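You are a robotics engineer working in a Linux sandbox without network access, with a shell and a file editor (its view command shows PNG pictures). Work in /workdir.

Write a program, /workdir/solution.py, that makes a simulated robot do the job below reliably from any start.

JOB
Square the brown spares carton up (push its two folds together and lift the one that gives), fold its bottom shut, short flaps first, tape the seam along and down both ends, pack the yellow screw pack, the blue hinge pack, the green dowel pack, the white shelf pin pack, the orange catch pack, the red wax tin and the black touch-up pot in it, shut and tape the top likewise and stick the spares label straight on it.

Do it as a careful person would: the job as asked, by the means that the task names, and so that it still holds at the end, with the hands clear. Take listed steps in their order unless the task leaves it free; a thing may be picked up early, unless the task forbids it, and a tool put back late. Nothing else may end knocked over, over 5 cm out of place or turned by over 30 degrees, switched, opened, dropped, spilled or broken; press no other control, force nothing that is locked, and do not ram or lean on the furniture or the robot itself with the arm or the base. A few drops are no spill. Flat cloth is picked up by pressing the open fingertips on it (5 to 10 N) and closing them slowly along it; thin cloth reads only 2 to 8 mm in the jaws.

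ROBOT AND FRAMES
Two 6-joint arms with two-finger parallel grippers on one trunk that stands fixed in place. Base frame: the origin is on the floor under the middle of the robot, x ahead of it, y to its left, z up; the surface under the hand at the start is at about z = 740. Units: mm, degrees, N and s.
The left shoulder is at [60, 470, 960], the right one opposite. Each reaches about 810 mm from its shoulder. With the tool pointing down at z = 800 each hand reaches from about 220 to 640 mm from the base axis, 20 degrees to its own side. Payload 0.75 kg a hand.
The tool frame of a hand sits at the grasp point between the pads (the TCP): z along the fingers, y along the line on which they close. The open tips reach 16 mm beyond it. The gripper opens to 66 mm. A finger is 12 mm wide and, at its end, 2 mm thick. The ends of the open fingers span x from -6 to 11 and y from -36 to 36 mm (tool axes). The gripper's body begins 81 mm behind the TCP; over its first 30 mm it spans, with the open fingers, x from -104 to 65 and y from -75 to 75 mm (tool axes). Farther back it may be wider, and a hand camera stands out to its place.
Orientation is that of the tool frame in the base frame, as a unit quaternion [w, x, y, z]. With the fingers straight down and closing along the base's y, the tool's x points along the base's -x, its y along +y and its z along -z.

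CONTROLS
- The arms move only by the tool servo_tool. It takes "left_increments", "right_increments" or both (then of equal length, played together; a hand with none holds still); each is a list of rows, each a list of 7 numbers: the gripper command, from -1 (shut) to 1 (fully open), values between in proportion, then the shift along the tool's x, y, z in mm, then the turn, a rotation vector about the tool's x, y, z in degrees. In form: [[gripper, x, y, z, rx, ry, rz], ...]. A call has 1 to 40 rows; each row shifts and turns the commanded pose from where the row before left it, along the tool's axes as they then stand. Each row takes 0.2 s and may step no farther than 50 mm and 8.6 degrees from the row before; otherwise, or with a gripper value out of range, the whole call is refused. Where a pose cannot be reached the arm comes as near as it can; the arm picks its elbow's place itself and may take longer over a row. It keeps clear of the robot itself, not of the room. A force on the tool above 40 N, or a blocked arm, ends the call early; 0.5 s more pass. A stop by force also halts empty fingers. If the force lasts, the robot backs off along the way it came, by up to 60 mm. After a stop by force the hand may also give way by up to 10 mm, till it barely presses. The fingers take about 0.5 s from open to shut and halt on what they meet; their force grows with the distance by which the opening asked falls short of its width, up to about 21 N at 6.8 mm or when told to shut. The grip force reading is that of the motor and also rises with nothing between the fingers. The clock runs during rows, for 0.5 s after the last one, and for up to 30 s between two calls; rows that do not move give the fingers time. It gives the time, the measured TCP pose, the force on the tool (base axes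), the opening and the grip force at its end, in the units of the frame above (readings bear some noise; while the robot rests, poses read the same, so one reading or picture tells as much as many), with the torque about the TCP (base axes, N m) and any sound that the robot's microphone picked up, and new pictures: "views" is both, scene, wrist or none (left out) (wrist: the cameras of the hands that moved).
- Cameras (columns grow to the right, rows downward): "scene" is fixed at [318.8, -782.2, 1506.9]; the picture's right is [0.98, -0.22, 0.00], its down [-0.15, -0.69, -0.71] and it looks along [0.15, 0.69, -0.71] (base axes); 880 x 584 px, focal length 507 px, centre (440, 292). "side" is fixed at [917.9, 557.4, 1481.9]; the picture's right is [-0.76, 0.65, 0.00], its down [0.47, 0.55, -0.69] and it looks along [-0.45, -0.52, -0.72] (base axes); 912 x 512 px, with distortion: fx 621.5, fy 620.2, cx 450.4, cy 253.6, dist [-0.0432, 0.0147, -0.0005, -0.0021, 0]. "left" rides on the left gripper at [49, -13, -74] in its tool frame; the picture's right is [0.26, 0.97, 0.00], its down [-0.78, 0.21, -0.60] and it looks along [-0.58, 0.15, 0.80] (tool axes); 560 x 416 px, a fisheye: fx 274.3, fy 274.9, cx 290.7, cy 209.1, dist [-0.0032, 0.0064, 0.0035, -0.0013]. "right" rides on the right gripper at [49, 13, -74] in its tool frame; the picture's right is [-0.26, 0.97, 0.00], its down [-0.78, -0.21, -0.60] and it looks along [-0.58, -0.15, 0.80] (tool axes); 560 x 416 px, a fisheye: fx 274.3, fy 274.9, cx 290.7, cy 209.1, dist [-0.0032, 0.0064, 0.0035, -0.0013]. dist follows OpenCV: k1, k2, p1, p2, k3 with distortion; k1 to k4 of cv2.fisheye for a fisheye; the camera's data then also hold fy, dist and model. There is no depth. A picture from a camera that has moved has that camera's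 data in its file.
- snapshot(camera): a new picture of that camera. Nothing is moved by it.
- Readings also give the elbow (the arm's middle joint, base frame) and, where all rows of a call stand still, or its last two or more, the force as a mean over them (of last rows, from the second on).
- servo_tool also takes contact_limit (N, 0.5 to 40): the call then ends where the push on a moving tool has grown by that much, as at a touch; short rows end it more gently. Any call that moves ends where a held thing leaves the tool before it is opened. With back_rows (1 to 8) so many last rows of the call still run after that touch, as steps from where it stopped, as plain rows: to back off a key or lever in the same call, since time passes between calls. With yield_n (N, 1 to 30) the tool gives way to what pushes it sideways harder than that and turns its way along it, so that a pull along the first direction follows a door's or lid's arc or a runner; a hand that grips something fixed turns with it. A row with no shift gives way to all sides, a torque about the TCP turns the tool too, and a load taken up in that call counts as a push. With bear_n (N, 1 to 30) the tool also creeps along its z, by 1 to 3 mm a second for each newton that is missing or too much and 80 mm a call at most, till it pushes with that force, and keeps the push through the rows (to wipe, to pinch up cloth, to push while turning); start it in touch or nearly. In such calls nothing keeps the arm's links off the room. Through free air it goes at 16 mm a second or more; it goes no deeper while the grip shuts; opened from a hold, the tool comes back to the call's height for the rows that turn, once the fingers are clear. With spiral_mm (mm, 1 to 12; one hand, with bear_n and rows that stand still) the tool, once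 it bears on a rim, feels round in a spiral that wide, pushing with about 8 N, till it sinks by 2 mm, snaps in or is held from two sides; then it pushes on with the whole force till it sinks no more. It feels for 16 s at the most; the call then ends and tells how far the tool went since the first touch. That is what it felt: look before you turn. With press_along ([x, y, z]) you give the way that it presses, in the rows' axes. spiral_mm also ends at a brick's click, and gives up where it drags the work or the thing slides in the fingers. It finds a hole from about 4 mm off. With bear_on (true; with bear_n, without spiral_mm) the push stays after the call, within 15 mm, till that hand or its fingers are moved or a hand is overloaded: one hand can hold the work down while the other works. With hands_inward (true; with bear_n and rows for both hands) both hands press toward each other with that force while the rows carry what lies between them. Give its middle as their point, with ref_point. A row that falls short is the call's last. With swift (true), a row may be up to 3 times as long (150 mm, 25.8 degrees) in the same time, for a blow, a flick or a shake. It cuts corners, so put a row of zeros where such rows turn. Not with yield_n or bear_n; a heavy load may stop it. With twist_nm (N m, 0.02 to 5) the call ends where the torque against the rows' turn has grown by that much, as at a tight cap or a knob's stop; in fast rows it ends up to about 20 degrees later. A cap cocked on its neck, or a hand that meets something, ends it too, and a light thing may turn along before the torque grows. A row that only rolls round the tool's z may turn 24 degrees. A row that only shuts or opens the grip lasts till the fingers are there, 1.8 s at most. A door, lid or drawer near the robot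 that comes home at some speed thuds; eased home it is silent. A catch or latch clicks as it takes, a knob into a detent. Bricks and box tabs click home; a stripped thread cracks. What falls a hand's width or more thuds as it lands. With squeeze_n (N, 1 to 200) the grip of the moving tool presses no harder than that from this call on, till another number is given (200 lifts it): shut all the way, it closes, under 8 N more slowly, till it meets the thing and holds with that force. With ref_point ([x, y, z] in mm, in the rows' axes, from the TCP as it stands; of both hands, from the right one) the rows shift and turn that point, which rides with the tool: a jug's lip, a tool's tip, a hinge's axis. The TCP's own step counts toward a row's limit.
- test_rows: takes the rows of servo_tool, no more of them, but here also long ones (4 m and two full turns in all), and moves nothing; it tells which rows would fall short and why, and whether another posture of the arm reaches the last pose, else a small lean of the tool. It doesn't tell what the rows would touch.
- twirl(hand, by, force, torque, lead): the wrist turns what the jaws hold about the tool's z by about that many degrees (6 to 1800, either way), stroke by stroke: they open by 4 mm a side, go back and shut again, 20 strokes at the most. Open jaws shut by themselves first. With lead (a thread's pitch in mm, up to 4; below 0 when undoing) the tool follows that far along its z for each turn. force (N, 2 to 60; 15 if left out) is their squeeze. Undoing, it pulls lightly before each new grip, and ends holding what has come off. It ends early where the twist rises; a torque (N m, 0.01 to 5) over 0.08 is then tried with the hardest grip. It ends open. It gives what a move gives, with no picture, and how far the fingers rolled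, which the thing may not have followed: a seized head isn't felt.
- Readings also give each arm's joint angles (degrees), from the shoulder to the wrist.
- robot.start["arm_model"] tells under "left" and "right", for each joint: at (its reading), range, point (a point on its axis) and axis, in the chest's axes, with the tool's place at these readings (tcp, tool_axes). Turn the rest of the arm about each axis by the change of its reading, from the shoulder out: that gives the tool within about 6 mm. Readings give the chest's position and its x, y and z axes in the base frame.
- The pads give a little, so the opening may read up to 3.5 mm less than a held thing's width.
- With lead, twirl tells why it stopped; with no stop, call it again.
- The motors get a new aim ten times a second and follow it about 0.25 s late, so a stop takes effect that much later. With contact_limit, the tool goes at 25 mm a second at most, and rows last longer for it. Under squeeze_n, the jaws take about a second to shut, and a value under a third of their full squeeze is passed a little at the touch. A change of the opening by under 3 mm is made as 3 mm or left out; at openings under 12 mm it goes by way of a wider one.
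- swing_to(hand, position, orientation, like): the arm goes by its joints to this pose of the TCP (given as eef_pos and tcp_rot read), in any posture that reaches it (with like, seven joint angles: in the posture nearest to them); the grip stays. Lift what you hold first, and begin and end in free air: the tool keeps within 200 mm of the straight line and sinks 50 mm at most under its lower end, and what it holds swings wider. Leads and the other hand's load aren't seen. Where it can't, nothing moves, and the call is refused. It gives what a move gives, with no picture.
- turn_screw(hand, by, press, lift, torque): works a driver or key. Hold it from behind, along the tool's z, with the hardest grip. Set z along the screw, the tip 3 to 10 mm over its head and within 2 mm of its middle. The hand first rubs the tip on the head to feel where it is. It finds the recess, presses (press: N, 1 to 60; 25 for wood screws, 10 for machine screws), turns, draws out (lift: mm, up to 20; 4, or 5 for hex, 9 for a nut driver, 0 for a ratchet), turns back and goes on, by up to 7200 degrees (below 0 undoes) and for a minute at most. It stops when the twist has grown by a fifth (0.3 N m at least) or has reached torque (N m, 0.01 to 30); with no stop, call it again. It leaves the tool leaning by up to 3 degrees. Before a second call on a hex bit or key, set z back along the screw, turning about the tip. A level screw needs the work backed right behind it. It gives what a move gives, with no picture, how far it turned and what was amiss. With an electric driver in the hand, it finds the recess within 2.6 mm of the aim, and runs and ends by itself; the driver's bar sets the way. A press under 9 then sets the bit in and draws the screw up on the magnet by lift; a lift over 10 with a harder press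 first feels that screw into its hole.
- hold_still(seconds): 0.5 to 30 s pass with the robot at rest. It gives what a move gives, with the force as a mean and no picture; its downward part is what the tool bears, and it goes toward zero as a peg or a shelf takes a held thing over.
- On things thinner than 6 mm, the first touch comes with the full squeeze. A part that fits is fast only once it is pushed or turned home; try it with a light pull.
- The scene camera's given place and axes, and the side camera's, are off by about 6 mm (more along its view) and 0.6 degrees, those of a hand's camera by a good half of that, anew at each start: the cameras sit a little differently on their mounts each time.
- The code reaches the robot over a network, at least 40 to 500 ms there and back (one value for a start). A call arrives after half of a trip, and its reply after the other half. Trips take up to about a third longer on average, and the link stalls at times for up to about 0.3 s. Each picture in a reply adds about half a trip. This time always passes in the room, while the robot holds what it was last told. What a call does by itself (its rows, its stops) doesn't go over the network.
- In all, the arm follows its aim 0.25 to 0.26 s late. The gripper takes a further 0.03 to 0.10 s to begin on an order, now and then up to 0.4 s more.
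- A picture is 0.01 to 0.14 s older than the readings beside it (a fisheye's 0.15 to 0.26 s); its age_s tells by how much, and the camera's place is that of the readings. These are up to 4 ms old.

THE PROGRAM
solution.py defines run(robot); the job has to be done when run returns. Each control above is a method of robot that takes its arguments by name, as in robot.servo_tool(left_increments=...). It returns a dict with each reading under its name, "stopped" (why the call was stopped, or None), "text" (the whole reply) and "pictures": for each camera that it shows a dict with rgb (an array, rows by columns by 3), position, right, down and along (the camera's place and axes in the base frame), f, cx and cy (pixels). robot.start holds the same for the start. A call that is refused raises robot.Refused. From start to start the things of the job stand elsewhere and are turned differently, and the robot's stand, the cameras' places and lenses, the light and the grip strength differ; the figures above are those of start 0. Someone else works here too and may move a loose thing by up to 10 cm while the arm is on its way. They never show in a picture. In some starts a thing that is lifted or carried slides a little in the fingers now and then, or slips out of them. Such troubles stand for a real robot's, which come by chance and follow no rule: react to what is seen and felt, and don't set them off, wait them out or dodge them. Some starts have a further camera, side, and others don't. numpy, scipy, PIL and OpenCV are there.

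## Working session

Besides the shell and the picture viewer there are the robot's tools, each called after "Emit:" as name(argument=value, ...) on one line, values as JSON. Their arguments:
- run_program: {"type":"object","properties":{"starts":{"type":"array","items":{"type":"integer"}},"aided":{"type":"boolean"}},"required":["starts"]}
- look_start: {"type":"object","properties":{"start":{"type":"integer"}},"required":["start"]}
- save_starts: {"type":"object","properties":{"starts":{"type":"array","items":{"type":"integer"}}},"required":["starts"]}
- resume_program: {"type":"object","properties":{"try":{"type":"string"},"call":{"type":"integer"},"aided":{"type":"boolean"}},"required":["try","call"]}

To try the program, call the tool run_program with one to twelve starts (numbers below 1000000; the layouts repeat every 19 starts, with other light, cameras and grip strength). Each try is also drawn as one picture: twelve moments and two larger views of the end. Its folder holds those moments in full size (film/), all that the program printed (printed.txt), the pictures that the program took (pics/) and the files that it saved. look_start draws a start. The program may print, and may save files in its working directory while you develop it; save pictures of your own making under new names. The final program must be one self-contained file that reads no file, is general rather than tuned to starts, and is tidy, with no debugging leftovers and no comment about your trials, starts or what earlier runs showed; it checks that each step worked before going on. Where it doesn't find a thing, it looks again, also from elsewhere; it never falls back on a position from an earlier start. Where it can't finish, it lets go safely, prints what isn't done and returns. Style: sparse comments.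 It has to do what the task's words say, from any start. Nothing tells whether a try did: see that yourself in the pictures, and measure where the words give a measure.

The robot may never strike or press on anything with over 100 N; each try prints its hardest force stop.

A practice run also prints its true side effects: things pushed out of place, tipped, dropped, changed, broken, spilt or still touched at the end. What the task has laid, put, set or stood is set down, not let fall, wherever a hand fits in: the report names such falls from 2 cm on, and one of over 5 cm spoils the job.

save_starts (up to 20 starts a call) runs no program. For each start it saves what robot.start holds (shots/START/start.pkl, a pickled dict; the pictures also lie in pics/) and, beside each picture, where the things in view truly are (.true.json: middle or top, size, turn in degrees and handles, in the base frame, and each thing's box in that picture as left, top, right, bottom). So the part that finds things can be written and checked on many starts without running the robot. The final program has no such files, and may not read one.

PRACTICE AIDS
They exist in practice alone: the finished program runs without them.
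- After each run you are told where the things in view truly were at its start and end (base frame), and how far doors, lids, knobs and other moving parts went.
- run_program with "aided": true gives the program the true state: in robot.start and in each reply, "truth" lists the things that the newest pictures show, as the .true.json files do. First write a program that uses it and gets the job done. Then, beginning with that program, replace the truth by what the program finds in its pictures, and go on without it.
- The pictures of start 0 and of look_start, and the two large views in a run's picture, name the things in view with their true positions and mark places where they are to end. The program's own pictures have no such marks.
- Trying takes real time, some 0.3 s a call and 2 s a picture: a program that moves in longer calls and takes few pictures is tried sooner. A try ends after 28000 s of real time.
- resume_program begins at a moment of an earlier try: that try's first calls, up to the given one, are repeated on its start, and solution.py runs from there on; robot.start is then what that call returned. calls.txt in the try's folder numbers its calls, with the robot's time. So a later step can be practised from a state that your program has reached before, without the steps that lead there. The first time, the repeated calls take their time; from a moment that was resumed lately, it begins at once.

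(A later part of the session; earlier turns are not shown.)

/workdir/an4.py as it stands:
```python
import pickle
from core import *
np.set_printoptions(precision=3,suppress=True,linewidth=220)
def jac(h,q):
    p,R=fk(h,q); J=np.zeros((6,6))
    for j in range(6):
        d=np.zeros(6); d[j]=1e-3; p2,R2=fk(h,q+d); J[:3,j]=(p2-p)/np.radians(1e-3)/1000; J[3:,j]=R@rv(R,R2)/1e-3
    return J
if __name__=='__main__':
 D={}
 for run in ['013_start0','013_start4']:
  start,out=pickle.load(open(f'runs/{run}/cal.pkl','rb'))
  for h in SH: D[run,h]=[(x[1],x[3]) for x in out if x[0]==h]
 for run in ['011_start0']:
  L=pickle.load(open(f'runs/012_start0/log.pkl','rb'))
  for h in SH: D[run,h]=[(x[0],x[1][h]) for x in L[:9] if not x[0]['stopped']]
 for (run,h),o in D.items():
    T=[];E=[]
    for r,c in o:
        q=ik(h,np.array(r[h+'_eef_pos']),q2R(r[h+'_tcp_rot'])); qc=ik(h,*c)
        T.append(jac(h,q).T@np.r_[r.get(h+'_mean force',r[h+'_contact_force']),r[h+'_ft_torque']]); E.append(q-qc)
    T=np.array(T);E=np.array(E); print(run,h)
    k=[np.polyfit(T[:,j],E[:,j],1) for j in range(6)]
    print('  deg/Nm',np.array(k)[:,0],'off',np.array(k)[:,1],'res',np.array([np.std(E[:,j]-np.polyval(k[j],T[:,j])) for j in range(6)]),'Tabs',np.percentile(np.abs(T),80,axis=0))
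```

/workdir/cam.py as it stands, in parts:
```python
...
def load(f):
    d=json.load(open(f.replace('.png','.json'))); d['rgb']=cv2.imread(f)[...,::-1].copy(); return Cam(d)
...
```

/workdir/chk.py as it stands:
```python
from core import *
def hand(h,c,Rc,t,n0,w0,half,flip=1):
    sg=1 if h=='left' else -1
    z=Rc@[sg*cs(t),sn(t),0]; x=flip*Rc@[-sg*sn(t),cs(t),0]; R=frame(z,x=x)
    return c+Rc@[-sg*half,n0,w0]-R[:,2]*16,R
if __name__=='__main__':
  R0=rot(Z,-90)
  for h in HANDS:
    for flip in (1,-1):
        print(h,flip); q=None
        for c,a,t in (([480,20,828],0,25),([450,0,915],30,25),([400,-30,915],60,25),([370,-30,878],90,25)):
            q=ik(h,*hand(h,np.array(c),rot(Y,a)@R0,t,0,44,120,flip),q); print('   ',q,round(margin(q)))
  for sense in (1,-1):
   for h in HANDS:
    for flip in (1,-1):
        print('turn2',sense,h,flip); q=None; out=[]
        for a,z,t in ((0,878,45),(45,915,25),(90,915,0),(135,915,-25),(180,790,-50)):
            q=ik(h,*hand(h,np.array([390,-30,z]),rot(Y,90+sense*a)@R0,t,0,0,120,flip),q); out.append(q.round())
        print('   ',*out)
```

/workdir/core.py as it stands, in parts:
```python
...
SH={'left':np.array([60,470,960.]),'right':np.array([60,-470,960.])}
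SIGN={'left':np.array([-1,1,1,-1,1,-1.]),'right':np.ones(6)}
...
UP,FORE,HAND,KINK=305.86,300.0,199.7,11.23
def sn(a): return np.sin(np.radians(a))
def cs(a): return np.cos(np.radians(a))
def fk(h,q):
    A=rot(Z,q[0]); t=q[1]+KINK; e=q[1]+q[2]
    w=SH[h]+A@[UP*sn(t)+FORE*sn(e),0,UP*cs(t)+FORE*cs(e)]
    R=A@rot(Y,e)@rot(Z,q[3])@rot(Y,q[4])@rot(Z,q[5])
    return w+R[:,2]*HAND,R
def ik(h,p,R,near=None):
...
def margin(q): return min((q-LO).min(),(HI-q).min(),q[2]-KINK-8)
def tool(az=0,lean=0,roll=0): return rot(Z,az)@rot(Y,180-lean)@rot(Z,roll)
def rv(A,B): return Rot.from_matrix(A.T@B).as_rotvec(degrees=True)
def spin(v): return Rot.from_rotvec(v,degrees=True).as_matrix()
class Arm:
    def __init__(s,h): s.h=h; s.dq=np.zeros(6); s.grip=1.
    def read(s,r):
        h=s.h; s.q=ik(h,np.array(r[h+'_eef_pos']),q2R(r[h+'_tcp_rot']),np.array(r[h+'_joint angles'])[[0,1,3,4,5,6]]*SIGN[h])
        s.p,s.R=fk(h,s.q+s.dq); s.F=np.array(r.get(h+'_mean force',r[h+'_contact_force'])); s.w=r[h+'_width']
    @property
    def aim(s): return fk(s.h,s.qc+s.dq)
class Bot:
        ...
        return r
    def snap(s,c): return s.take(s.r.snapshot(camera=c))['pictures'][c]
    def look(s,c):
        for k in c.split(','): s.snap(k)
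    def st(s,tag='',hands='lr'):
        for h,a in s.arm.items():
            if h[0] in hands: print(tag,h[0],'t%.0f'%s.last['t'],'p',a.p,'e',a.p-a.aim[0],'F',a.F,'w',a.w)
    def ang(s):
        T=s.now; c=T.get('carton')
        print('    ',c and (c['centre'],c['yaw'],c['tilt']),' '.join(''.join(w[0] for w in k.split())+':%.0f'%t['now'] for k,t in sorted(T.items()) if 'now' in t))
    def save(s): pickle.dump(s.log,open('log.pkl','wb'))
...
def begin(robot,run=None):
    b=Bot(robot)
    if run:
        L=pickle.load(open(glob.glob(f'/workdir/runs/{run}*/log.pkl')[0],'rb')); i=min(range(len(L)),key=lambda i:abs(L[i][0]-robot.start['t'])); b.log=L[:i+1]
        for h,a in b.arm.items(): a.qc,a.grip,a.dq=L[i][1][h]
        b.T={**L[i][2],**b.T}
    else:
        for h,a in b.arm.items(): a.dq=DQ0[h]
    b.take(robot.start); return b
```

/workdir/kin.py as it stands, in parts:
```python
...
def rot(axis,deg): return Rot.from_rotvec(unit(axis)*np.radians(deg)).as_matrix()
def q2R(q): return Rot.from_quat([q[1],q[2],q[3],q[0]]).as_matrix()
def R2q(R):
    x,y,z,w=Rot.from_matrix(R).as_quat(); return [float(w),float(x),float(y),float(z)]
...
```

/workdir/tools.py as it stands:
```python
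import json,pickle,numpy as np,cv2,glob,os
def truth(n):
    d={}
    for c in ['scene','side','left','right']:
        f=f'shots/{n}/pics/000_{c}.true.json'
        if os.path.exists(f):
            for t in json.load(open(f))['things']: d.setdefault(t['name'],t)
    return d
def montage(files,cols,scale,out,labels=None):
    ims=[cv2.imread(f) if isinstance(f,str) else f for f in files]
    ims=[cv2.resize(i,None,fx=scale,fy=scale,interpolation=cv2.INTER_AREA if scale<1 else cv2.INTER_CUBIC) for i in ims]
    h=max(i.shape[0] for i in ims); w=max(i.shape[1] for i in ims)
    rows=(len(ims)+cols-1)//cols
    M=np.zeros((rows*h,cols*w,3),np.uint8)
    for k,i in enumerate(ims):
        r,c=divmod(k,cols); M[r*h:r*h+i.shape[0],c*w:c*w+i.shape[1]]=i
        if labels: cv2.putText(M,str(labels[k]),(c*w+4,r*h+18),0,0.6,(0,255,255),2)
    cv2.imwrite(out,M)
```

```bash
cd /workdir; cat > an6.py <<'E'
from an4 import *
import glob
D=pickle.load(open(sorted(glob.glob('runs/*/D.pkl'))[-1],'rb')); h='right'
A=[];E=[]
for q,qc,F,M in D:
    J=jac(h,q); R=fk(h,q)[1]; A.append(J[:3].T@F+J[3:].T@M); E.append(q-qc)
    print(np.round(F,1),M,'tau',np.round(A[-1],1),'e',np.round(E[-1],2))
A,E=np.array(A),np.array(E)
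for j in range(6):
    k=np.polyfit(A[:,j],E[:,j],1); print(j,k,np.std(E[:,j]-np.polyval(k,A[:,j])))
E
python an6.py
```

```text
[-14.8  -8.8  16.6] [-0.05, 0.06, 0.02] tau [-0.6 -6.3  0.7 -0.2  2.2 -0. ] e [-0.22 -1.36 -0.11  1.19  1.05 -0.66]
[-21.6 -11.8  27.1] [-0.31, 0.47, 0.04] tau [ -0.4 -10.5   0.3  -0.1   3.4  -0. ] e [-0.23 -2.5   0.06  1.24  2.03 -0.73]
[ 2.2  0.3 17.2] [-0.17, 0.24, 0.1] tau [ -0.3 -10.4  -6.1  -0.1  -1.4  -0.1] e [-0.29 -2.33 -0.62 -0.07 -0.25  0.02]
[-3.2  1.8 19.1] [-0.22, 0.3, -0.05] tau [  1.8 -10.6  -5.2   0.4  -0.7   0. ] e [ 1.07 -2.7   0.16  0.86 -0.46 -0.33]
[-4.6 -1.9  4.9] [0.09, -0.23, 0.09] tau [ 0.3 -2.1 -0.1 -0.   0.3 -0.1] e [-0.01 -1.6   1.28  0.55 -1.9  -0.5 ]
[-22.4 -13.1  20.1] [0.1, 0.18, 0.25] tau [-0.7 -6.2  2.7  0.1  4.1 -0.2] e [-0.06 -2.05  1.06 -0.41  0.75  0.07]
[ 5.9  4.  15.2] [-0.25, 0.12, -0.1] tau [  0.4 -10.   -6.7  -1.8  -0.8  -0.1] e [-0.65 -2.52 -0.55 -0.93 -0.15 -0.26]
[-10.2   0.2  23.9] [-0.35, 0.34, -0.11] tau [  2.7 -11.7  -4.1  -1.    1.4  -0.2] e [ 1.2  -2.32 -0.79 -0.89  1.24 -0.15]
[-12.4  -8.5  12. ] [0.1, -0.04, 0.08] tau [-1.1 -4.   1.3 -0.   2.5  0. ] e [ 0.03 -1.24  0.06 -1.01 -0.13  0.58]
[-23.5 -10.   19.1] [-0.25, 0.09, -0.17] tau [ 0.7 -6.   2.7 -0.3  3.7  0.1] e [-0.28 -1.8   0.61  0.33  1.52 -0.12]
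[ 7.8  0.5 14.4] [-0.05, 0.03, 0.1] tau [ -1.7 -10.   -7.1   1.6  -1.   -0.1] e [-0.63 -2.35 -0.83  0.65 -0.03 -0.  ]
[-2.1 -2.8 19.6] [0.0, 0.31, 0.17] tau [ -0.8 -10.8  -5.    1.4   0.9   0.1] e [ 0.51 -2.4  -0.58  0.92  0.57  0.25]
[ 3.2 -1.6  7.5] [0.05, 0.02, 0.21] tau [-1.5 -5.  -3.3  0.6 -0.4 -0.1] e [-0.36 -1.08 -0.16  0.99 -0.29 -0.63]
[-14.3  -8.8  19.2] [0.09, 0.11, 0.2] tau [-0.8 -7.8 -0.  -0.1  0.4 -0.1] e [ 0.17 -1.67  0.96 -4.3   0.38  4.  ]
[-14.4  -8.4  20.7] [0.09, 0.1, 0.22] tau [-0.6 -8.8 -0.7 -0.1  0.3 -0.1] e [  0.    -3.25   0.14  42.23  -0.53 -42.8 ]
[-15.   -8.4  18.3] [0.24, 0.07, 0.15] tau [-0.5 -7.5  0.   0.1  0.2  0.1] e [  0.6   -2.9    0.03  37.49   0.96 -37.8 ]
[ 8.2  4.  -3.9] [0.06, -0.13, -0.02] tau [ 0.   0.3 -2.2 -0.1 -0.4  0. ] e [ -0.58  -1.83  -2.66  55.9   -1.55 -56.41]
[-14.5 -10.6  18.3] [0.29, 0.05, 0.18] tau [-1.8 -7.3  0.3  0.   0.7  0.1] e [ -0.84  -3.21   0.61  27.16   0.47 -27.25]
[ 6.4  6.4 -4. ] [-0.15, -0.1, -0.19] tau [ 1.6  0.6 -1.8 -0.  -0.6  0. ] e [  1.    -1.94  -2.11  64.34  -1.62 -64.78]
[ 2.4  1.9 -4.1] [0.13, -0.01, -0.01] tau [ 0.4  1.7  0.2  0.1 -0.2  0.1] e [  0.04  -1.02  -0.96  38.97   1.37 -39.03]
0 [0.344 0.072] 0.4135194346004175
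1 [ 0.099 -1.446] 0.5066526474892609
2 [0.144 0.026] 0.8552523105593364
3 [-0.065 13.261] 21.47216302174493
4 [ 0.382 -0.107] 0.8476011219476866
5 [-84.773 -15.911] 20.224833696260358
```

```bash
cd /workdir; python - <<'E'
s=open('core.py').read()
a=s.index('class Arm:'); e=s.index('    def snap(s,c)')
new='''GIVE=np.array([0.75,0.25,0.15,0.6,0.55,1.5]); DRAG=np.array([0.15,0.45,0.4,0.0,0.1,0.15])
def jac(h,q):
    A=rot(Z,q[0]); t=q[1]+KINK; e=q[1]+q[2]; el=SH[h]+A@[UP*sn(t),0,UP*cs(t)]; w=el+A@[FORE*sn(e),0,FORE*cs(e)]
    B=A@rot(Y,e); C=B@rot(Z,q[3]); D=C@rot(Y,q[4]); ax=np.array([Z,A[:,1],A[:,1],B[:,2],C[:,1],D[:,2]])
    return np.r_[np.cross(ax,w+D[:,2]*HAND-np.array([SH[h],SH[h],el,w,w,w])).T/1000,ax.T]
class Arm:
    def __init__(s,h): s.h=h; s.dq=np.zeros(6); s.grip=1.; s.load=np.zeros(6); s.way=np.zeros(6); s.trim=np.zeros(6); s.drag=DRAG.copy()
    def read(s,r):
        h=s.h; s.q=ik(h,np.array(r[h+'_eef_pos']),q2R(r[h+'_tcp_rot']),np.array(r[h+'_joint angles'])[[0,1,3,4,5,6]]*SIGN[h])
        s.p,s.R=fk(h,s.q+s.dq); s.F=np.array(r.get(h+'_mean force',r[h+'_contact_force'])); s.w=r[h+'_width']
    def rebase(s): s.qc=s.q.copy(); s.qn=s.q.copy(); s.load=np.zeros(6); s.way=np.zeros(6); s.trim=np.zeros(6)
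    @property
    def aim(s): return fk(s.h,s.qn+s.dq)
    def row(s,q,load):
        s.way=np.clip(s.way+(q-s.qn)/0.15,-1,1); s.qn=q
        qc=q+GIVE*(jac(s.h,q+s.dq).T@load)+s.drag*s.way+s.trim
        (pa,Ra),(pb,Rb)=fk(s.h,s.qc),fk(s.h,qc); s.qc=qc
        return [float(s.grip),*map(float,Ra.T@(pb-pa)),*map(float,rv(Ra,Rb))]
STATE=('qc','qn','grip','dq','load','way','trim','drag')
class Bot:
    def __init__(s,robot):
        s.r=robot; s.log=[]; s.arm={h:Arm(h) for h in HANDS}; s.L,s.R=s.arm['left'],s.arm['right']; s.T={}; s.now={}; s.take(robot.start)
        for a in s.arm.values(): a.rebase()
    def take(s,r):
        if 'left_eef_pos' in r:
            s.last=r
            for a in s.arm.values(): a.read(r)
        if r.get('pictures') and 'truth' in r:
            s.now={t['name'].replace('brown spares carton ','').replace('brown spares ',''):t for t in r['truth']}; s.T.update(s.now)
        return r
    def note(s): s.log.append((s.last['t'],{h:{k:np.copy(getattr(m,k)) for k in STATE} for h,m in s.arm.items()},dict(s.T)))
    def sync(s,h,p=None,R=None):
        a=s.arm[h]; q=a.q if p is None else ik(h,np.array(p,float),R)-a.dq; p,R=fk(h,q)
        s.take(s.r.swing_to(hand=h,position=p.tolist(),orientation=R2q(R),like=np.insert(q*SIGN[h],2,0).tolist())); a.rebase(); a.qc=q.copy(); a.qn=q.copy(); s.note()
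    def go(s,step=30,turn=7,hold=0,**kw):
        "waypoints (p, R, grip, force); None or missing keeps the last value"
        paths={h:kw.pop(h) for h in HANDS if h in kw}
        paths={h:(v if isinstance(v,list) else [v]) for h,v in paths.items()}
        rows={h:[] for h in paths}
        for i in range(max(len(v) for v in paths.values())):
            k=1; seg={}
            for h,v in paths.items():
                a=s.arm[h]; p,R,g,F=(tuple(v[min(i,len(v)-1)])+(None,)*3)[:4]; p0,R0=a.aim
                p=p0 if p is None else np.array(p,float); R=R0 if R is None else R
                F=a.load if F is None else np.r_[F,np.zeros(6-len(F))]
                if g is not None: a.grip=g
                t=rv(R0,R); k=max(k,int(np.ceil(max(np.linalg.norm(p-p0)/step,np.linalg.norm(t)/min(turn,7),np.linalg.norm(F-a.load)/4)))); seg[h]=(p0,R0,p,t,a.load,F)
            for h,(p0,R0,p,t,F0,F) in seg.items():
                a=s.arm[h]; bad=None
                for j in range(1,k+1):
                    q=ik(h,p0+(p-p0)*j/k,R0@spin(t*j/k),a.qn+a.dq)-a.dq
                    if margin(q)<0 or np.abs(q-a.qn).max()>30: bad=q
                    a.trim=a.trim*np.exp(-np.abs(q-a.qn).max()/15); rows[h].append(a.row(q,F0+(F-F0)*j/k))
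                a.load=F
                if bad is not None: print('UNREACH',h,p,bad)
        for h in rows: rows[h]+=[[float(s.arm[h].grip),0,0,0,0,0,0]]*hold
        return s.send(rows,**kw)
    def send(s,rows,views=None,**kw):
        N=len(next(iter(rows.values())))
        for a in range(0,N,40):
            k=dict(kw)
            if views and a+40>=N: k['views']=views
            r=s.take(s.r.servo_tool(**{h+'_increments':v[a:a+40] for h,v in rows.items()},**k))
            if r['stopped']:
                print('STOP',r['stopped'][:100])
                for h in (HANDS if 'its limit' in r['stopped'] else rows): s.arm[h].rebase()
            s.note()
            if r['stopped']: break
        return r
    def to(s,tol=1.2,tries=3,**kw):
        "go, then correct what friction left"
        views=kw.pop('views',None); arms=[s.arm[h] for h in HANDS if h in kw]; r=s.go(**kw)
        for i in range(tries):
            off=[a for a in arms if np.linalg.norm(a.aim[0]-a.p)>tol]
            if not off or r['stopped']: break
            for a in off: a.trim=np.clip(a.trim+a.qn-a.q,-2,2)
            r=s.send({a.h:[a.row(a.qn,a.load),[float(a.grip),0,0,0,0,0,0]] for a in off})
        if views: s.look(views)
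        return r
'''
s=s[:a]+new+s[e:]
s=s.replace("for h,a in b.arm.items(): a.qc,a.grip,a.dq=L[i][1][h]","""for h,a in b.arm.items():
            if isinstance(L[i][1][h],dict): a.__dict__.update(L[i][1][h])
            else: a.qc,a.grip,a.dq=L[i][1][h]; a.qn=a.qc.copy()""")
open('core.py','w').write(s)
E
cat > solution.py <<'E'
import sys; sys.path.insert(0,'/workdir')
from core import *
def run(robot):
    b=begin(robot); D=[]; G=[]; rng=np.random.default_rng(0)
    b.sync('left',[380,250,950],tool(-30,10)); b.sync('right',[380,-250,950],tool(30,10)); b.st()
    for a in b.arm.values(): a.drag[:]=0
    for i in range(24):
        w={h:(np.array([rng.uniform(300,500),sg*rng.uniform(100,350),rng.uniform(880,1050)]),tool(-sg*rng.uniform(0,80),rng.uniform(-5,15),rng.uniform(-60,60))) for h,sg in(('left',1),('right',-1))}
        b.go(**w,hold=2,step=30 if i%2 else 12)
        G.append([(a.q.copy(),a.qc.copy(),a.way.copy()) for a in b.arm.values()])
    b.R.drag=DRAG.copy()
    for az,lean,roll in ((25,15,0),(-25,30,0),(80,30,0)):
        R=tool(az,lean,roll); p=np.array([590,-190,740.])-R[:,2]*16
        b.go(right=[(p+[0,0,120],R,-1),(p+[0,0,10],R)],hold=2)
        for F in ([0,0,-6],[0,0,-20],[8,0,-20],[-8,0,-20],[0,8,-20],[0,-8,-20],[0,0,-6]):
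            r=b.go(right=(p,None,None,F),step=5,hold=3)
            if not r['stopped']: D.append((b.R.q.copy(),b.R.qc.copy(),b.R.F,r['right_ft_torque'],F,b.R.p-p))
        b.go(right=(p+[0,0,120],None,None,[0,0,0]))
    pickle.dump((D,G),open('D.pkl','wb'))
E
```

```text
(no output)
```

Emit:
run_program(starts=[0], aided=true)

```text
start 0: the program ran to its end; ended at 164 s after 53 calls; force stops 8, the hardest at 40 N; side effects: none; picture: runs/024_start0/film.png
truly, at the start (base frame, mm): brown spares carton middle [405.0, 20.0, 742.0], turned -95.0 degrees; yellow screw pack middle [386.0, 237.0, 766.0], turned -67.0 degrees; brown spares carton inside top [361.0, 23.0, 828.0], turned -95.0 degrees; blue hinge pack middle [354.0, 331.0, 762.0], turned -74.0 degrees; green dowel pack middle [462.0, 262.0, 769.0], turned -76.0 degrees; white shelf pin pack middle [430.0, 357.0, 764.0], turned -65.0 degrees; orange catch pack middle [538.0, 287.0, 763.0], turned -69.0 degrees; red wax tin middle [511.0, 384.0, 761.0], turned -71.0 degrees; black touch-up pot middle [612.0, 317.0, 769.0], turned -71.0 degrees; spares label middle [436.0, -502.0, 824.0], turned -90.0 degrees; brown spares carton back bottom flap middle [297.0, -141.0, 752.0], turned to 0.0 degrees (shut 90.0, open 0.0); brown spares carton back wall middle [390.0, -150.0, 752.0], turned to 178.0 degrees (shut 90.0, open 0.0); brown spares carton front bottom flap middle [312.0, 28.0, 742.0], turned to 0.0 degrees (shut 90.0, open 0.0); brown spares carton right bottom flap middle [297.0, -177.0, 745.0], turned to -0.0 degrees (shut 90.0, open 0.0); brown spares carton left bottom flap middle [319.0, 62.0, 749.0], turned to 0.0 degrees (shut 90.0, open 0.0); brown spares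 carton right wall middle [387.0, -185.0, 745.0], turned to 2.0 degrees (shut 90.0, open 0.0)
truly, at the end (base frame, mm): brown spares carton middle [405.0, 20.0, 742.0], turned -95.0 degrees; yellow screw pack middle [386.0, 237.0, 766.0], turned -67.0 degrees; brown spares carton inside top [361.0, 23.0, 828.0], turned -95.0 degrees; blue hinge pack middle [354.0, 331.0, 762.0], turned -74.0 degrees; green dowel pack middle [462.0, 262.0, 769.0], turned -76.0 degrees; white shelf pin pack middle [430.0, 357.0, 764.0], turned -65.0 degrees; orange catch pack middle [538.0, 287.0, 763.0], turned -69.0 degrees; red wax tin middle [511.0, 384.0, 761.0], turned -71.0 degrees; black touch-up pot middle [612.0, 317.0, 769.0], turned -71.0 degrees; spares label middle [436.0, -502.0, 824.0], turned -90.0 degrees; brown spares carton back top flap middle [484.0, -158.0, 752.0], turned to 0.0 degrees (shut 90.0, open 0.0); red carton tape gun middle [438.0, -363.0, 778.0], turned 2.0 degrees; brown spares carton back wall middle [390.0, -150.0, 752.0], turned to 178.0 degrees (shut 90.0, open 0.0); brown spares carton right wall middle [387.0, -185.0, 745.0], turned to 2.0 degrees (shut 90.0, open 0.0); brown spares carton front top flap middle [498.0, 11.0, 742.0], turned to 0.0 degrees (shut 90.0, open 0.0); brown spares carton left top flap middle [498.0, 47.0, 749.0], turned to 0.0 degrees (shut 90.0, open 0.0)
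truly, parts that move: brown spares carton back bottom flap turns from 90 (shut) to 0 (open) degrees: 0 at the start, 0 to 0 on the way, 0 at the end; brown spares carton back wall turns from 90 (shut) to 0 (open) degrees: 178 at the start, 178 to 178 on the way, 178 at the end; brown spares carton front bottom flap turns from 90 (shut) to 0 (open) degrees: 0 at the start, 0 to 0 on the way, 0 at the end; brown spares carton right bottom flap turns from 90 (shut) to 0 (open) degrees: -0 at the start, -0 to -0 on the way, -0 at the end; brown spares carton left bottom flap turns from 90 (shut) to 0 (open) degrees: 0 at the start, 0 to 0 on the way, 0 at the end; brown spares carton right wall turns from 90 (shut) to 0 (open) degrees: 2 at the start, 2 to 2 on the way, 2 at the end; brown spares carton back top flap turns from 90 (shut) to 0 (open) degrees: 0 at the start, 0 to 0 on the way, 0 at the end; brown spares carton left wall turns from 90 (shut) to 0 (open) degrees: 2 at the start, 2 to 2 on the way, 2 at the end
 l t4 p [380.2 251.5 947. ] e [ 0.2  1.5 -3. ] F [ 0.7 -0.1  3.4] w 65.9
 r t4 p [ 378.8 -249.2  940.5] e [-1.2  0.8 -9.5] F [7.8 6.7 0.4] w 65.9
STOP stopped in row 4 (right hand): the force on the tool passed its limit at 40 N (the readings are from
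STOP stopped in row 7 (right hand): the force on the tool passed its limit at 40 N (the readings are from
STOP stopped in row 8 (right hand): the force on the tool passed its limit at 40 N (the readings are from
STOP stopped in row 3 (right hand): the force on the tool passed its limit at 40 N (the readings are from
STOP stopped in row 3 (right hand): the force on the tool passed its limit at 40 N (the readings are from
STOP stopped in row 4 (right hand): the force on the tool passed its limit at 40 N (the readings are from
STOP stopped in row 3 (right hand): the force on the tool passed its limit at 40 N (the readings are from
STOP stopped in row 5 (right hand): the force on the tool passed its limit at 40 N (the readings are from
```

```bash
cd /workdir; cat > an6.py <<'E'
from core import *
np.set_printoptions(precision=2,suppress=True,linewidth=220)
D,G=pickle.load(open(sorted(glob.glob('runs/*/D.pkl'))[-1],'rb')); h='right'
for k in (0,1):
  E=np.array([g[k][0]-g[k][1] for g in G]); W=np.array([g[k][2] for g in G]); 
  for j in range(6):
    M=np.c_[W[:,j],np.ones(len(W))]; x=np.linalg.lstsq(M,E[:,j],rcond=None)[0]; print(HANDS[k],j,x,'res %.2f'%np.std(E[:,j]-M@x), np.round(np.sort(E[:,j]*W[:,j])[[2,8,12,16,21]],2))
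A=[];E=[]
for q,qc,F,M,Fc,e in D:
    J=jac(h,q); A.append(J[:3].T@F); E.append(q-qc)
    print(Fc,np.round(F,1),'tau',np.round(A[-1],1),'e',np.round(E[-1],1),np.round(e,1))
A,E=np.array(A),np.array(E)
for j in range(5):
    k=np.polyfit(A[:,j],E[:,j],1); print(j,k,np.std(E[:,j]-np.polyval(k,A[:,j])))
E
python an6.py
```

```text
left 0 [-0.19 -0.04] res 0.12 [-0.29 -0.24 -0.22 -0.15  0.02]
left 1 [-0.51  0.81] res 0.25 [-1.58 -1.02  0.15  0.27  0.51]
left 2 [-0.61  1.01] res 0.41 [-1.76 -1.15  0.18  0.34  0.63]
left 3 [-0.08  0.09] res 0.11 [-0.28 -0.12 -0.06  0.01  0.09]
left 4 [-0.02 -0.38] res 0.30 [-0.61 -0.21  0.02  0.26  0.65]
left 5 [-0.37 -0.01] res 0.22 [-0.59 -0.5  -0.4  -0.3   0.04]
right 0 [-0.33 -0.01] res 0.14 [-0.51 -0.37 -0.35 -0.27 -0.14]
right 1 [-0.45  0.96] res 0.31 [-1.75 -0.81  0.31  0.45  0.64]
right 2 [-0.43  0.63] res 0.24 [-1.22 -0.99 -0.9  -0.42  0.43]
right 3 [-0.09 -0.02] res 0.15 [-0.32 -0.16 -0.05  0.03  0.07]
right 4 [-0.06  0.02] res 0.24 [-0.38 -0.12  0.05  0.09  0.2 ]
right 5 [-0.44  0.01] res 0.19 [-0.64 -0.55 -0.41 -0.36 -0.22]
[-8, 0, -20] [-15.4 -13.1  32.1] tau [ -2.7 -14.9  -3.5  -0.7   2.9   0. ] e [-1.9 -3.8 -1.4 -0.7  0.5 -0.3] [-1.8 -3.3  2. ]
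[0, -8, -20] [-11.9   1.5  27.4] tau [  4.  -14.1  -5.2   1.3   1.3  -0. ] e [ 2.8 -3.7 -1.1  1.   0.6 -0.3] [-1.4 -2.9  2.1]
[0, 0, -6] [-11.1  -6.1  15.7] tau [-0.3 -6.7 -0.8 -0.   2.1  0. ] e [-0.4 -1.4 -0.4  0.2  1.5 -0.1] [-1.6 -2.9  2.2]
[0, 0, -6] [-9.8 -6.1 14.3] tau [-0.5 -5.9 -0.5 -0.5  2.   0. ] e [-0.2 -2.1  0.5 -0.4  0.5 -0.1] [ 0.1 -1.9  5.3]
[0, 0, -20] [-18.6 -11.6  30.5] tau [ -1.1 -13.2  -2.   -1.1   3.7  -0. ] e [-0.1 -3.8 -0.6 -1.4  1.   0. ] [ 0.4 -1.9  5.3]
[-8, 0, -20] [ -9.  -10.7  28.9] tau [ -3.2 -14.   -4.2  -2.1   2.6   0. ] e [-1.7 -4.  -1.1 -2.1  0.5 -0.2] [ 0.9 -0.9  5.4]
[0, -8, -20] [-18.2  -3.5  30.6] tau [  3.1 -14.3  -3.7  -0.6   2.5  -0. ] e [ 3.1 -3.9 -1.3 -0.7  0.1 -0.3] [1.3 0.2 5.2]
[0, 0, -6] [-11.2  -6.8  15.6] tau [-0.6 -6.3 -0.4 -0.5  2.3 -0. ] e [ 0.  -1.5 -0.8 -0.2  1.3 -0.4] [1.1 0.1 5.4]
[0, 0, -6] [-16.6  -6.7  16.2] tau [ 0.9 -6.   0.7  0.3  3.1  0. ] e [-0.1 -1.8  0.2  0.9  0.6 -0.2] [ 0.2 -0.2  4.8]
[0, 0, -20] [-20.8  -8.4  29.9] tau [  1.  -13.2  -2.1   1.2   3.9  -0. ] e [-0.2 -3.6 -0.9  1.5  1.1 -0.3] [ 0.4 -0.3  4.7]
[-8, 0, -20] [-9.5 -8.6 30.4] tau [ -2.1 -15.6  -5.6   1.5   1.7   0. ] e [-1.8 -4.1 -1.4  1.  -0.   0.2] [ 0.5 -0.6  4.7]
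[0, -8, -20] [-10.5   2.8  28.8] tau [  4.3 -15.1  -5.9   2.8   2.2   0. ] e [ 2.9 -4.  -1.1  2.3  0.4 -0.2] [ 0.9 -0.5  4.7]
[0, 0, -6] [ 5.  -0.6 13.3] tau [-1.7 -8.7 -5.5  1.2 -1.  -0. ] e [-0.3 -1.9 -0.1  1.1  0.1 -0.3] [ 0.7 -0.7  4.8]
0 [0.67 0.1 ] 0.5443882743416207
1 [0.27 0.07] 0.25615771485245237
2 [ 0.17 -0.23] 0.479010990277002
3 [ 0.91 -0.02] 0.29157190790717596
4 [0.17 0.24] 0.40649529807349066
```

```bash
cd /workdir; cat > an7.py <<'E'
from core import *
np.set_printoptions(precision=2,suppress=True,linewidth=220)
D,G=pickle.load(open(sorted(glob.glob('runs/*/D.pkl'))[-1],'rb'))
def grav(h,q):
    p,R=fk(h,q); J=jac(h,q); c=p-R[:,2]*110-R[:,0]*15; g=np.array([0,0,-8.]); t=J.T@np.r_[g,np.cross((c-p)/1000,g)]
    t[1]+=7*0.15*sn(q[1]+KINK)+7*(0.306*sn(q[1]+KINK)+0.15*sn(q[1]+q[2])); t[2]+=7*0.15*sn(q[1]+q[2]); return t
for k,h in enumerate(HANDS):
  E=np.array([g[k][0]-g[k][1] for g in G]); W=np.array([g[k][2] for g in G]); T=np.array([grav(h,g[k][0]) for g in G]); Q=np.array([g[k][0] for g in G])
  for j in (1,2,3,4):
    for M in (np.c_[W[:,j],T[:,j]],np.c_[W[:,j],T[:,j],np.ones(len(W))]):
      x=np.linalg.lstsq(M,E[:,j],rcond=None)[0]; print(h,j,x,'res %.2f'%np.std(E[:,j]-M@x),end=' | ')
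    print('T',T[:,j].min().round(1),T[:,j].max().round(1))
  dQ=np.diff(Q,axis=0)
  for j in (1,2): print(np.c_[dQ[:,j],W[1:,j],E[1:,j]][np.argsort(dQ[:,j])].T.round(1))
E
python an7.py
```

```text
left 1 [-0.62  0.14] res 0.24 | left 1 [-0.58  0.09  0.34] res 0.23 | T 3.0 8.1
left 2 [-0.61  0.29] res 0.40 | left 2 [-0.61  0.46 -0.59] res 0.40 | T 2.9 3.7
left 3 [-0.06  0.38] res 0.11 | left 3 [-0.07  0.18  0.08] res 0.11 | T -0.2 0.2
left 4 [-0.09 -2.04] res 0.36 | left 4 [ 0.02  1.1  -0.53] res 0.29 | T 0.0 0.2
[[-35.2 -25.2 -23.1 -18.2 -17.6 -17.5 -16.4 -15.2  -9.5  -4.8   1.1   1.9   2.5   3.3   6.4   7.6   8.1   8.7  12.8  20.7  31.5  38.2  40.2]
 [ -1.   -1.   -1.   -1.   -1.   -1.   -1.   -1.   -1.   -1.    1.    1.    1.    1.    1.    1.    1.    1.    1.    1.    1.    1.    1. ]
 [  1.2   1.3   1.5   1.6   0.8   1.1   1.7   1.    1.4   1.6   0.3   0.5   0.2  -0.3   0.2   0.1   0.6   0.2   0.2   0.4   0.4   0.7   0.3]]
[[-90.1 -36.8 -35.7 -34.2 -32.5 -27.6 -27.  -15.3  -9.1   0.8   1.9   5.2   7.4  11.   14.1  17.3  20.9  21.4  23.4  24.   36.8  41.7  50.2]
 [ -1.   -1.   -1.   -1.   -1.   -1.   -1.   -1.   -1.    1.    1.    0.7   1.    1.    1.    1.    1.    1.    1.    1.    1.    1.    1. ]
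 [  1.1   2.    0.9   1.7   3.    1.3   1.4   1.5   1.8   0.5   0.5   0.7   0.3  -0.2   0.8   0.3   0.3   0.2   0.2   0.4   0.6   0.3   0.9]]
right 1 [-0.51  0.17] res 0.27 | right 1 [-0.52  0.19 -0.14] res 0.27 | T 3.5 7.4
right 2 [-0.41  0.19] res 0.23 | right 2 [-0.37  0.54 -1.15] res 0.22 | T 3.0 3.6
right 3 [-0.08  0.33] res 0.15 | right 3 [-0.08  0.33 -0.  ] res 0.15 | T -0.3 0.1
right 4 [-0.06  0.38] res 0.24 | right 4 [-0.04  1.   -0.09] res 0.23 | T -0.0 0.2
[[-30.3 -15.  -11.5 -10.3  -9.5  -8.   -6.9  -6.5  -5.6  -4.2  -3.5  -2.5  -0.8   0.    5.6   6.4  10.6  12.   12.1  15.   19.1  21.3  33.4]
 [ -1.   -1.   -1.   -1.    0.4  -1.   -1.   -1.    1.    1.   -1.    1.   -1.   -0.2   1.    1.    1.    1.    1.    1.    1.    1.    1. ]
 [  0.8   1.3   0.9   1.    0.8   1.5   2.    1.7   0.6   1.1   1.8   1.    1.8   1.    0.5   0.2   0.5   0.5   0.1   0.4   0.5   0.3   0.5]]
[[-57.7 -47.3 -21.7 -21.2 -20.5 -18.2 -12.2 -12.1 -12.  -11.4  -8.2  -5.5  -1.7   0.1   0.3  10.3  11.7  18.1  19.8  34.1  35.8  36.3  41.1]
 [ -1.   -1.   -1.   -1.   -1.   -1.   -1.   -1.   -1.   -1.   -1.   -1.   -1.   -1.   -0.3  -1.    1.    1.    1.    1.    1.    1.    1. ]
 [  1.    1.1   1.2   1.1   0.8   1.7   1.3   1.    0.9   1.2   0.9   1.2   1.2   0.9   0.7   0.8   0.4   0.5   0.2  -0.4   0.5   0.2   0.1]]
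```

```bash
cd /workdir; python - <<'E'
s=open('core.py').read()
s=s.replace("GIVE=np.array([0.75,0.25,0.15,0.6,0.55,1.5]); DRAG=np.array([0.15,0.45,0.4,0.0,0.1,0.15])","GIVE=np.array([0.78,0.27,0.24,0.9,0.8,1.5]); DRAG=np.array([0.2,0.48,0.42,0.05,0.05,0.35]); SAG=np.array([0,0.155,0.24,0.3,0.3,0])")
s=s.replace("class Arm:","""def weight(h,q):
    J=jac(h,q); R=fk(h,q)[1]; g=-8*Z; t=J.T@np.r_[g,np.cross(R@[-0.015,0,-0.11],g)]
    return t+[0,3.2*sn(q[1]+KINK)+1.05*sn(q[1]+q[2]),1.05*sn(q[1]+q[2]),0,0,0]
class Arm:""")
s=s.replace("""        s.way=np.clip(s.way+(q-s.qn)/0.15,-1,1); s.qn=q
        qc=q+GIVE*(jac(s.h,q+s.dq).T@load)+s.drag*s.way+s.trim
""","""        free=q+GIVE*(jac(s.h,q+s.dq).T@load); s.way=np.clip(s.way+(free-s.free)/0.15,-1,1); s.qn=q; s.free=free
        qc=free+s.drag*s.way-SAG*weight(s.h,q)+s.trim
""")
s=s.replace("def rebase(s): s.qc=s.q.copy(); s.qn=s.q.copy();","def rebase(s): s.qc=s.q.copy(); s.qn=s.q.copy(); s.free=s.q.copy();")
s=s.replace("a.qc=q.copy(); a.qn=q.copy(); s.note()","a.qc=q.copy(); a.qn=q.copy(); a.free=q.copy(); s.note()")
s=s.replace("STATE=('qc',","STATE=('free','qc',")
s=s.replace("a.qn=a.qc.copy()","a.qn=a.qc.copy(); a.free=a.qc.copy()")
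open('core.py','w').write(s)
E
cat > solution.py <<'E'
import sys; sys.path.insert(0,'/workdir')
from core import *
from chk import hand
def run(robot):
    b=begin(robot,'020')
    R0=rot(Z,-91); c0=np.array([489,25,828.])
    def both(c,Rc,t,half,F=0,w0=40,g=1): return {h:(*hand(h,np.array(c,float),Rc,t,0,w0,half,-1),g,Rc[:,0]*F*sg) for h,sg in(('left',1),('right',-1))}
    def path(L): return {h:[w[h] for w in L] for h in HANDS}
    w=both(c0,R0,25,150)
    b.go(left=[(b.L.aim[0]+[-10,0,25],),([290,30,860],),([280,40,990],),([330,230,1000],w["left"][1]),(w['left'][0]+[-30,0,60],w['left'][1],1)],right=[(b.R.aim[0]+[0,-30,30],),(w['right'][0]+[0,-20,40],w['right'][1])])
    b.sync('left'); b.sync('right')
    b.go(**both(c0,R0,25,140),hold=2); b.st()
    b.go(**path([both(c0,R0,25,126),both(c0,R0,25,126,12)]),step=4,hold=2,views='scene'); b.st(); b.ang()
    R1=rot(Z,-90)
    b.go(**path([both(c0+[0,0,30],R0,25,126,12),both([450,0,915],rot(Y,30)@R1,25,126,12),both([400,-30,920],rot(Y,60)@R1,25,126,12)]),step=12,turn=4,hold=2,views='scene'); b.st(); b.ang()
    b.go(**path([both([380,-30,900],rot(Y,90)@R1,25,126,12),both([380,-30,875],rot(Y,90)@R1,25,126,12)]),step=6,turn=4,hold=2,views='scene'); b.st(); b.ang()
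    b.go(**path([both([380,-30,877],rot(Y,90)@R1,25,126),both([380,-30,877],rot(Y,90)@R1,25,150)]),step=6,hold=2,views='scene'); b.st(); b.ang()
    b.save()
E
```

```text
(no output)
```

Emit:
resume_program(try="runs/020_start0", call=36, aided=true)

```text
start 0: the program ran to its end; ended at 162 s after 9 calls; force stops 0; side effects: none; picture: runs/025_start0/film.png
truly, at the start (base frame, mm): brown spares carton middle [405.0, 20.0, 742.0], turned -95.0 degrees; yellow screw pack middle [386.0, 237.0, 766.0], turned -67.0 degrees; brown spares carton inside top [361.0, 23.0, 828.0], turned -95.0 degrees; blue hinge pack middle [354.0, 331.0, 762.0], turned -74.0 degrees; green dowel pack middle [462.0, 262.0, 769.0], turned -76.0 degrees; white shelf pin pack middle [430.0, 357.0, 764.0], turned -65.0 degrees; orange catch pack middle [538.0, 287.0, 763.0], turned -69.0 degrees; red wax tin middle [511.0, 384.0, 761.0], turned -71.0 degrees; black touch-up pot middle [612.0, 317.0, 769.0], turned -71.0 degrees; spares label middle [436.0, -502.0, 824.0], turned -90.0 degrees; brown spares carton back bottom flap middle [297.0, -141.0, 752.0], turned to 0.0 degrees (shut 90.0, open 0.0); brown spares carton back wall middle [390.0, -150.0, 752.0], turned to 178.0 degrees (shut 90.0, open 0.0); brown spares carton front bottom flap middle [312.0, 28.0, 742.0], turned to 0.0 degrees (shut 90.0, open 0.0); brown spares carton right bottom flap middle [297.0, -177.0, 745.0], turned to -0.0 degrees (shut 90.0, open 0.0); brown spares carton left bottom flap middle [319.0, 62.0, 749.0], turned to 0.0 degrees (shut 90.0, open 0.0); brown spares carton right wall middle [387.0, -185.0, 745.0], turned to 2.0 degrees (shut 90.0, open 0.0)
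truly, at the end (base frame, mm): brown spares carton middle [339.0, 74.0, 742.0], turned -86.0 degrees; yellow screw pack middle [383.0, 257.0, 766.0], turned -71.0 degrees; blue hinge pack middle [357.0, 352.0, 762.0], turned -78.0 degrees; green dowel pack middle [460.0, 276.0, 769.0], turned -80.0 degrees; white shelf pin pack middle [435.0, 373.0, 764.0], turned -69.0 degrees; orange catch pack middle [538.0, 297.0, 763.0], turned -73.0 degrees; red wax tin middle [517.0, 395.0, 761.0], turned -75.0 degrees; black touch-up pot middle [614.0, 322.0, 769.0], turned -75.0 degrees; spares label middle [436.0, -502.0, 824.0], turned -90.0 degrees; brown spares carton left top flap middle [424.0, 147.0, 810.0], turned to 0.0 degrees (shut 90.0, open 0.0); brown spares carton left wall middle [335.0, 141.0, 810.0], turned to 50.0 degrees (shut 90.0, open 0.0); brown spares carton right top flap middle [442.0, -95.0, 807.0], turned to -0.0 degrees (shut 90.0, open 0.0); brown spares carton right wall middle [352.0, -101.0, 808.0], turned to 50.0 degrees (shut 90.0, open 0.0); brown spares carton front top flap middle [433.0, 81.0, 742.0], turned to 0.8 degrees (shut 90.0, open 0.0); brown spares carton back top flap middle [441.0, -28.0, 875.0], turned to 0.5 degrees (shut 90.0, open 0.0); brown spares carton back wall middle [347.0, -35.0, 876.0], turned to 130.0 degrees (shut 90.0, open 0.0)
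truly, parts that move: brown spares carton back bottom flap turns from 90 (shut) to 0 (open) degrees: 0 at the start, -0.4 to 0 on the way, -0.4 at the end; brown spares carton back wall turns from 90 (shut) to 0 (open) degrees: 178 at the start, 95.1 to 178 on the way, 130 at the end; brown spares carton front bottom flap turns from 90 (shut) to 0 (open) degrees: 0 at the start, 0 to 0 on the way, -0 at the end; brown spares carton right bottom flap turns from 90 (shut) to 0 (open) degrees: -0 at the start, -0 to -0 on the way, -0 at the end; brown spares carton left bottom flap turns from 90 (shut) to 0 (open) degrees: 0 at the start, 0 to 1.3 on the way, 1.3 at the end; brown spares carton right wall turns from 90 (shut) to 0 (open) degrees: 2 at the start, 2 to 89.8 on the way, 50 at the end; brown spares carton right top flap turns from 90 (shut) to 0 (open) degrees: -0 at the start, -0 to -0 on the way, -0 at the end; brown spares carton left wall turns from 90 (shut) to 0 (open) degrees: 84.9 at the start, 50 to 89.8 on the way, 50 at the end
 l t146 p [487.2 178.6 868.9] e [ 2.3 -1.   0.9] F [-6.2  2.7  5.3] w 65.9
 r t146 p [ 479.1 -127.3  868.6] e [-0.4  2.1  0.6] F [-5.6 -3.5  5.5] w 65.9
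 l t150 p [487.2 167.5 869. ] e [2.5 1.9 1. ] F [-3.7 15.1  1.9] w 65.9
 r t150 p [ 481.6 -117.   870.3] e [ 1.8 -1.6  2.3] F [ -5.4 -17.2   1.4] w 65.9
     ([490.0, 24.0, 742.0], -92.0, 0) lbf:1 ltf:0 lw:90 rbf:-0 rtf:-0 rw:90
 l t155 p [409.1  86.4 950. ] e [-22.2 -24.1   4.2] F [-1.5  1.6 -5.5] w 65.9
 r t155 p [ 412.  -146.8  948.1] e [-19.3  23.7   2.2] F [ 7.4  4.3 -4.9] w 65.9
     ([344.0, 44.0, 742.0], -86.0, 0) btf:0 bw:107 ltf:0 lw:73 rtf:-0 rw:73
 l t159 p [401.9  85.5 894.9] e [-18.1 -25.   13.1] F [ 0.7 -0.9  8.2] w 65.9
 r t159 p [ 413.6 -158.1  889.3] e [-6.4 12.4  7.5] F [ 1.7 -6.9  7.2] w 65.8
     ([339.0, 74.0, 742.0], -86.0, 0) btf:0 bw:126 ltf:0 lw:54 rtf:-0 rw:54
 l t162 p [420.3 135.  883. ] e [ 0.3  0.5 -0.8] F [ 8.1 -4.2 -5.3] w 65.9
 r t162 p [ 421.  -193.5  883.8] e [1. 1. 0.] F [ 8.4  3.2 -5.4] w 65.9
     ([339.0, 74.0, 742.0], -86.0, 0) btf:0 ftf:1 ltf:0 lw:50 rtf:-0 rw:50
```

```bash
cd /workdir; ls runs/025_start0/film; python - <<'E'
from tools import *
fs=sorted(glob.glob('runs/025_start0/film/*'))[:12]
ims=[cv2.imread(f) for f in fs]; print(ims[0].shape)
montage(ims[3:11],4,340/ims[0].shape[1],'v/a.png',[os.path.basename(f) for f in fs[3:11]])
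E
```

```text
00_128s.png
01_132s.png
02_132s.png
03_141s.png
04_150s.png
05_150s.png
06_155s.png
07_155s.png
08_159s.png
09_162s.png
10_162s.png
11_162s.png
(400, 640, 3)
```

View /workdir/v/a.png

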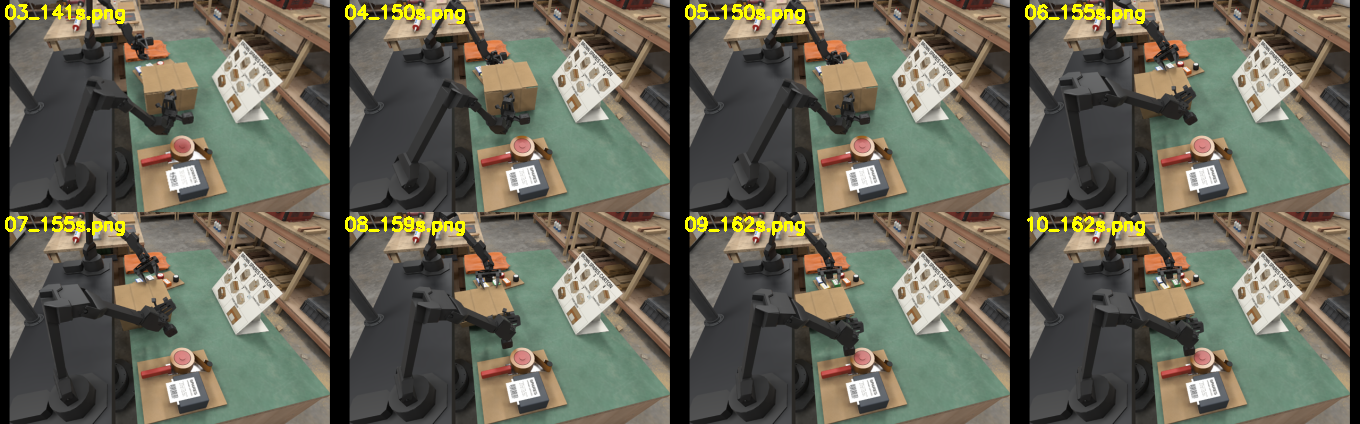

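```bash
cd /workdir; tail -6 runs/025_start0/calls.txt; cat > solution.py <<'E'
import sys; sys.path.insert(0,'/workdir')
from core import *
from chk import hand
def run(robot):
    b=begin(robot,'025')
    R0=rot(Z,-91); c0=np.array([489,25,828.])
    def both(c,Rc,t,half,F=0,w0=40,g=1): return {h:(*hand(h,np.array(c,float),Rc,t,0,w0,half,-1),g,Rc[:,0]*F*sg) for h,sg in(('left',1),('right',-1))}
    for dx,dz,a in ((0,15,0),(0,30,0),(-10,50,8),(-20,70,16),(-35,87,30)):
        b.go(**both(c0+[dx,0,dz],rot(Y,a)@R0,25,126,12),step=6,turn=3,hold=2,views='both'); b.st(); b.ang()
    b.save()
E
```

```text
40 144.6 s swing_to
41 146.5 s servo_tool
42 149.5 s servo_tool
43 154.8 s servo_tool
44 159.0 s servo_tool
45 162.1 s servo_tool
```

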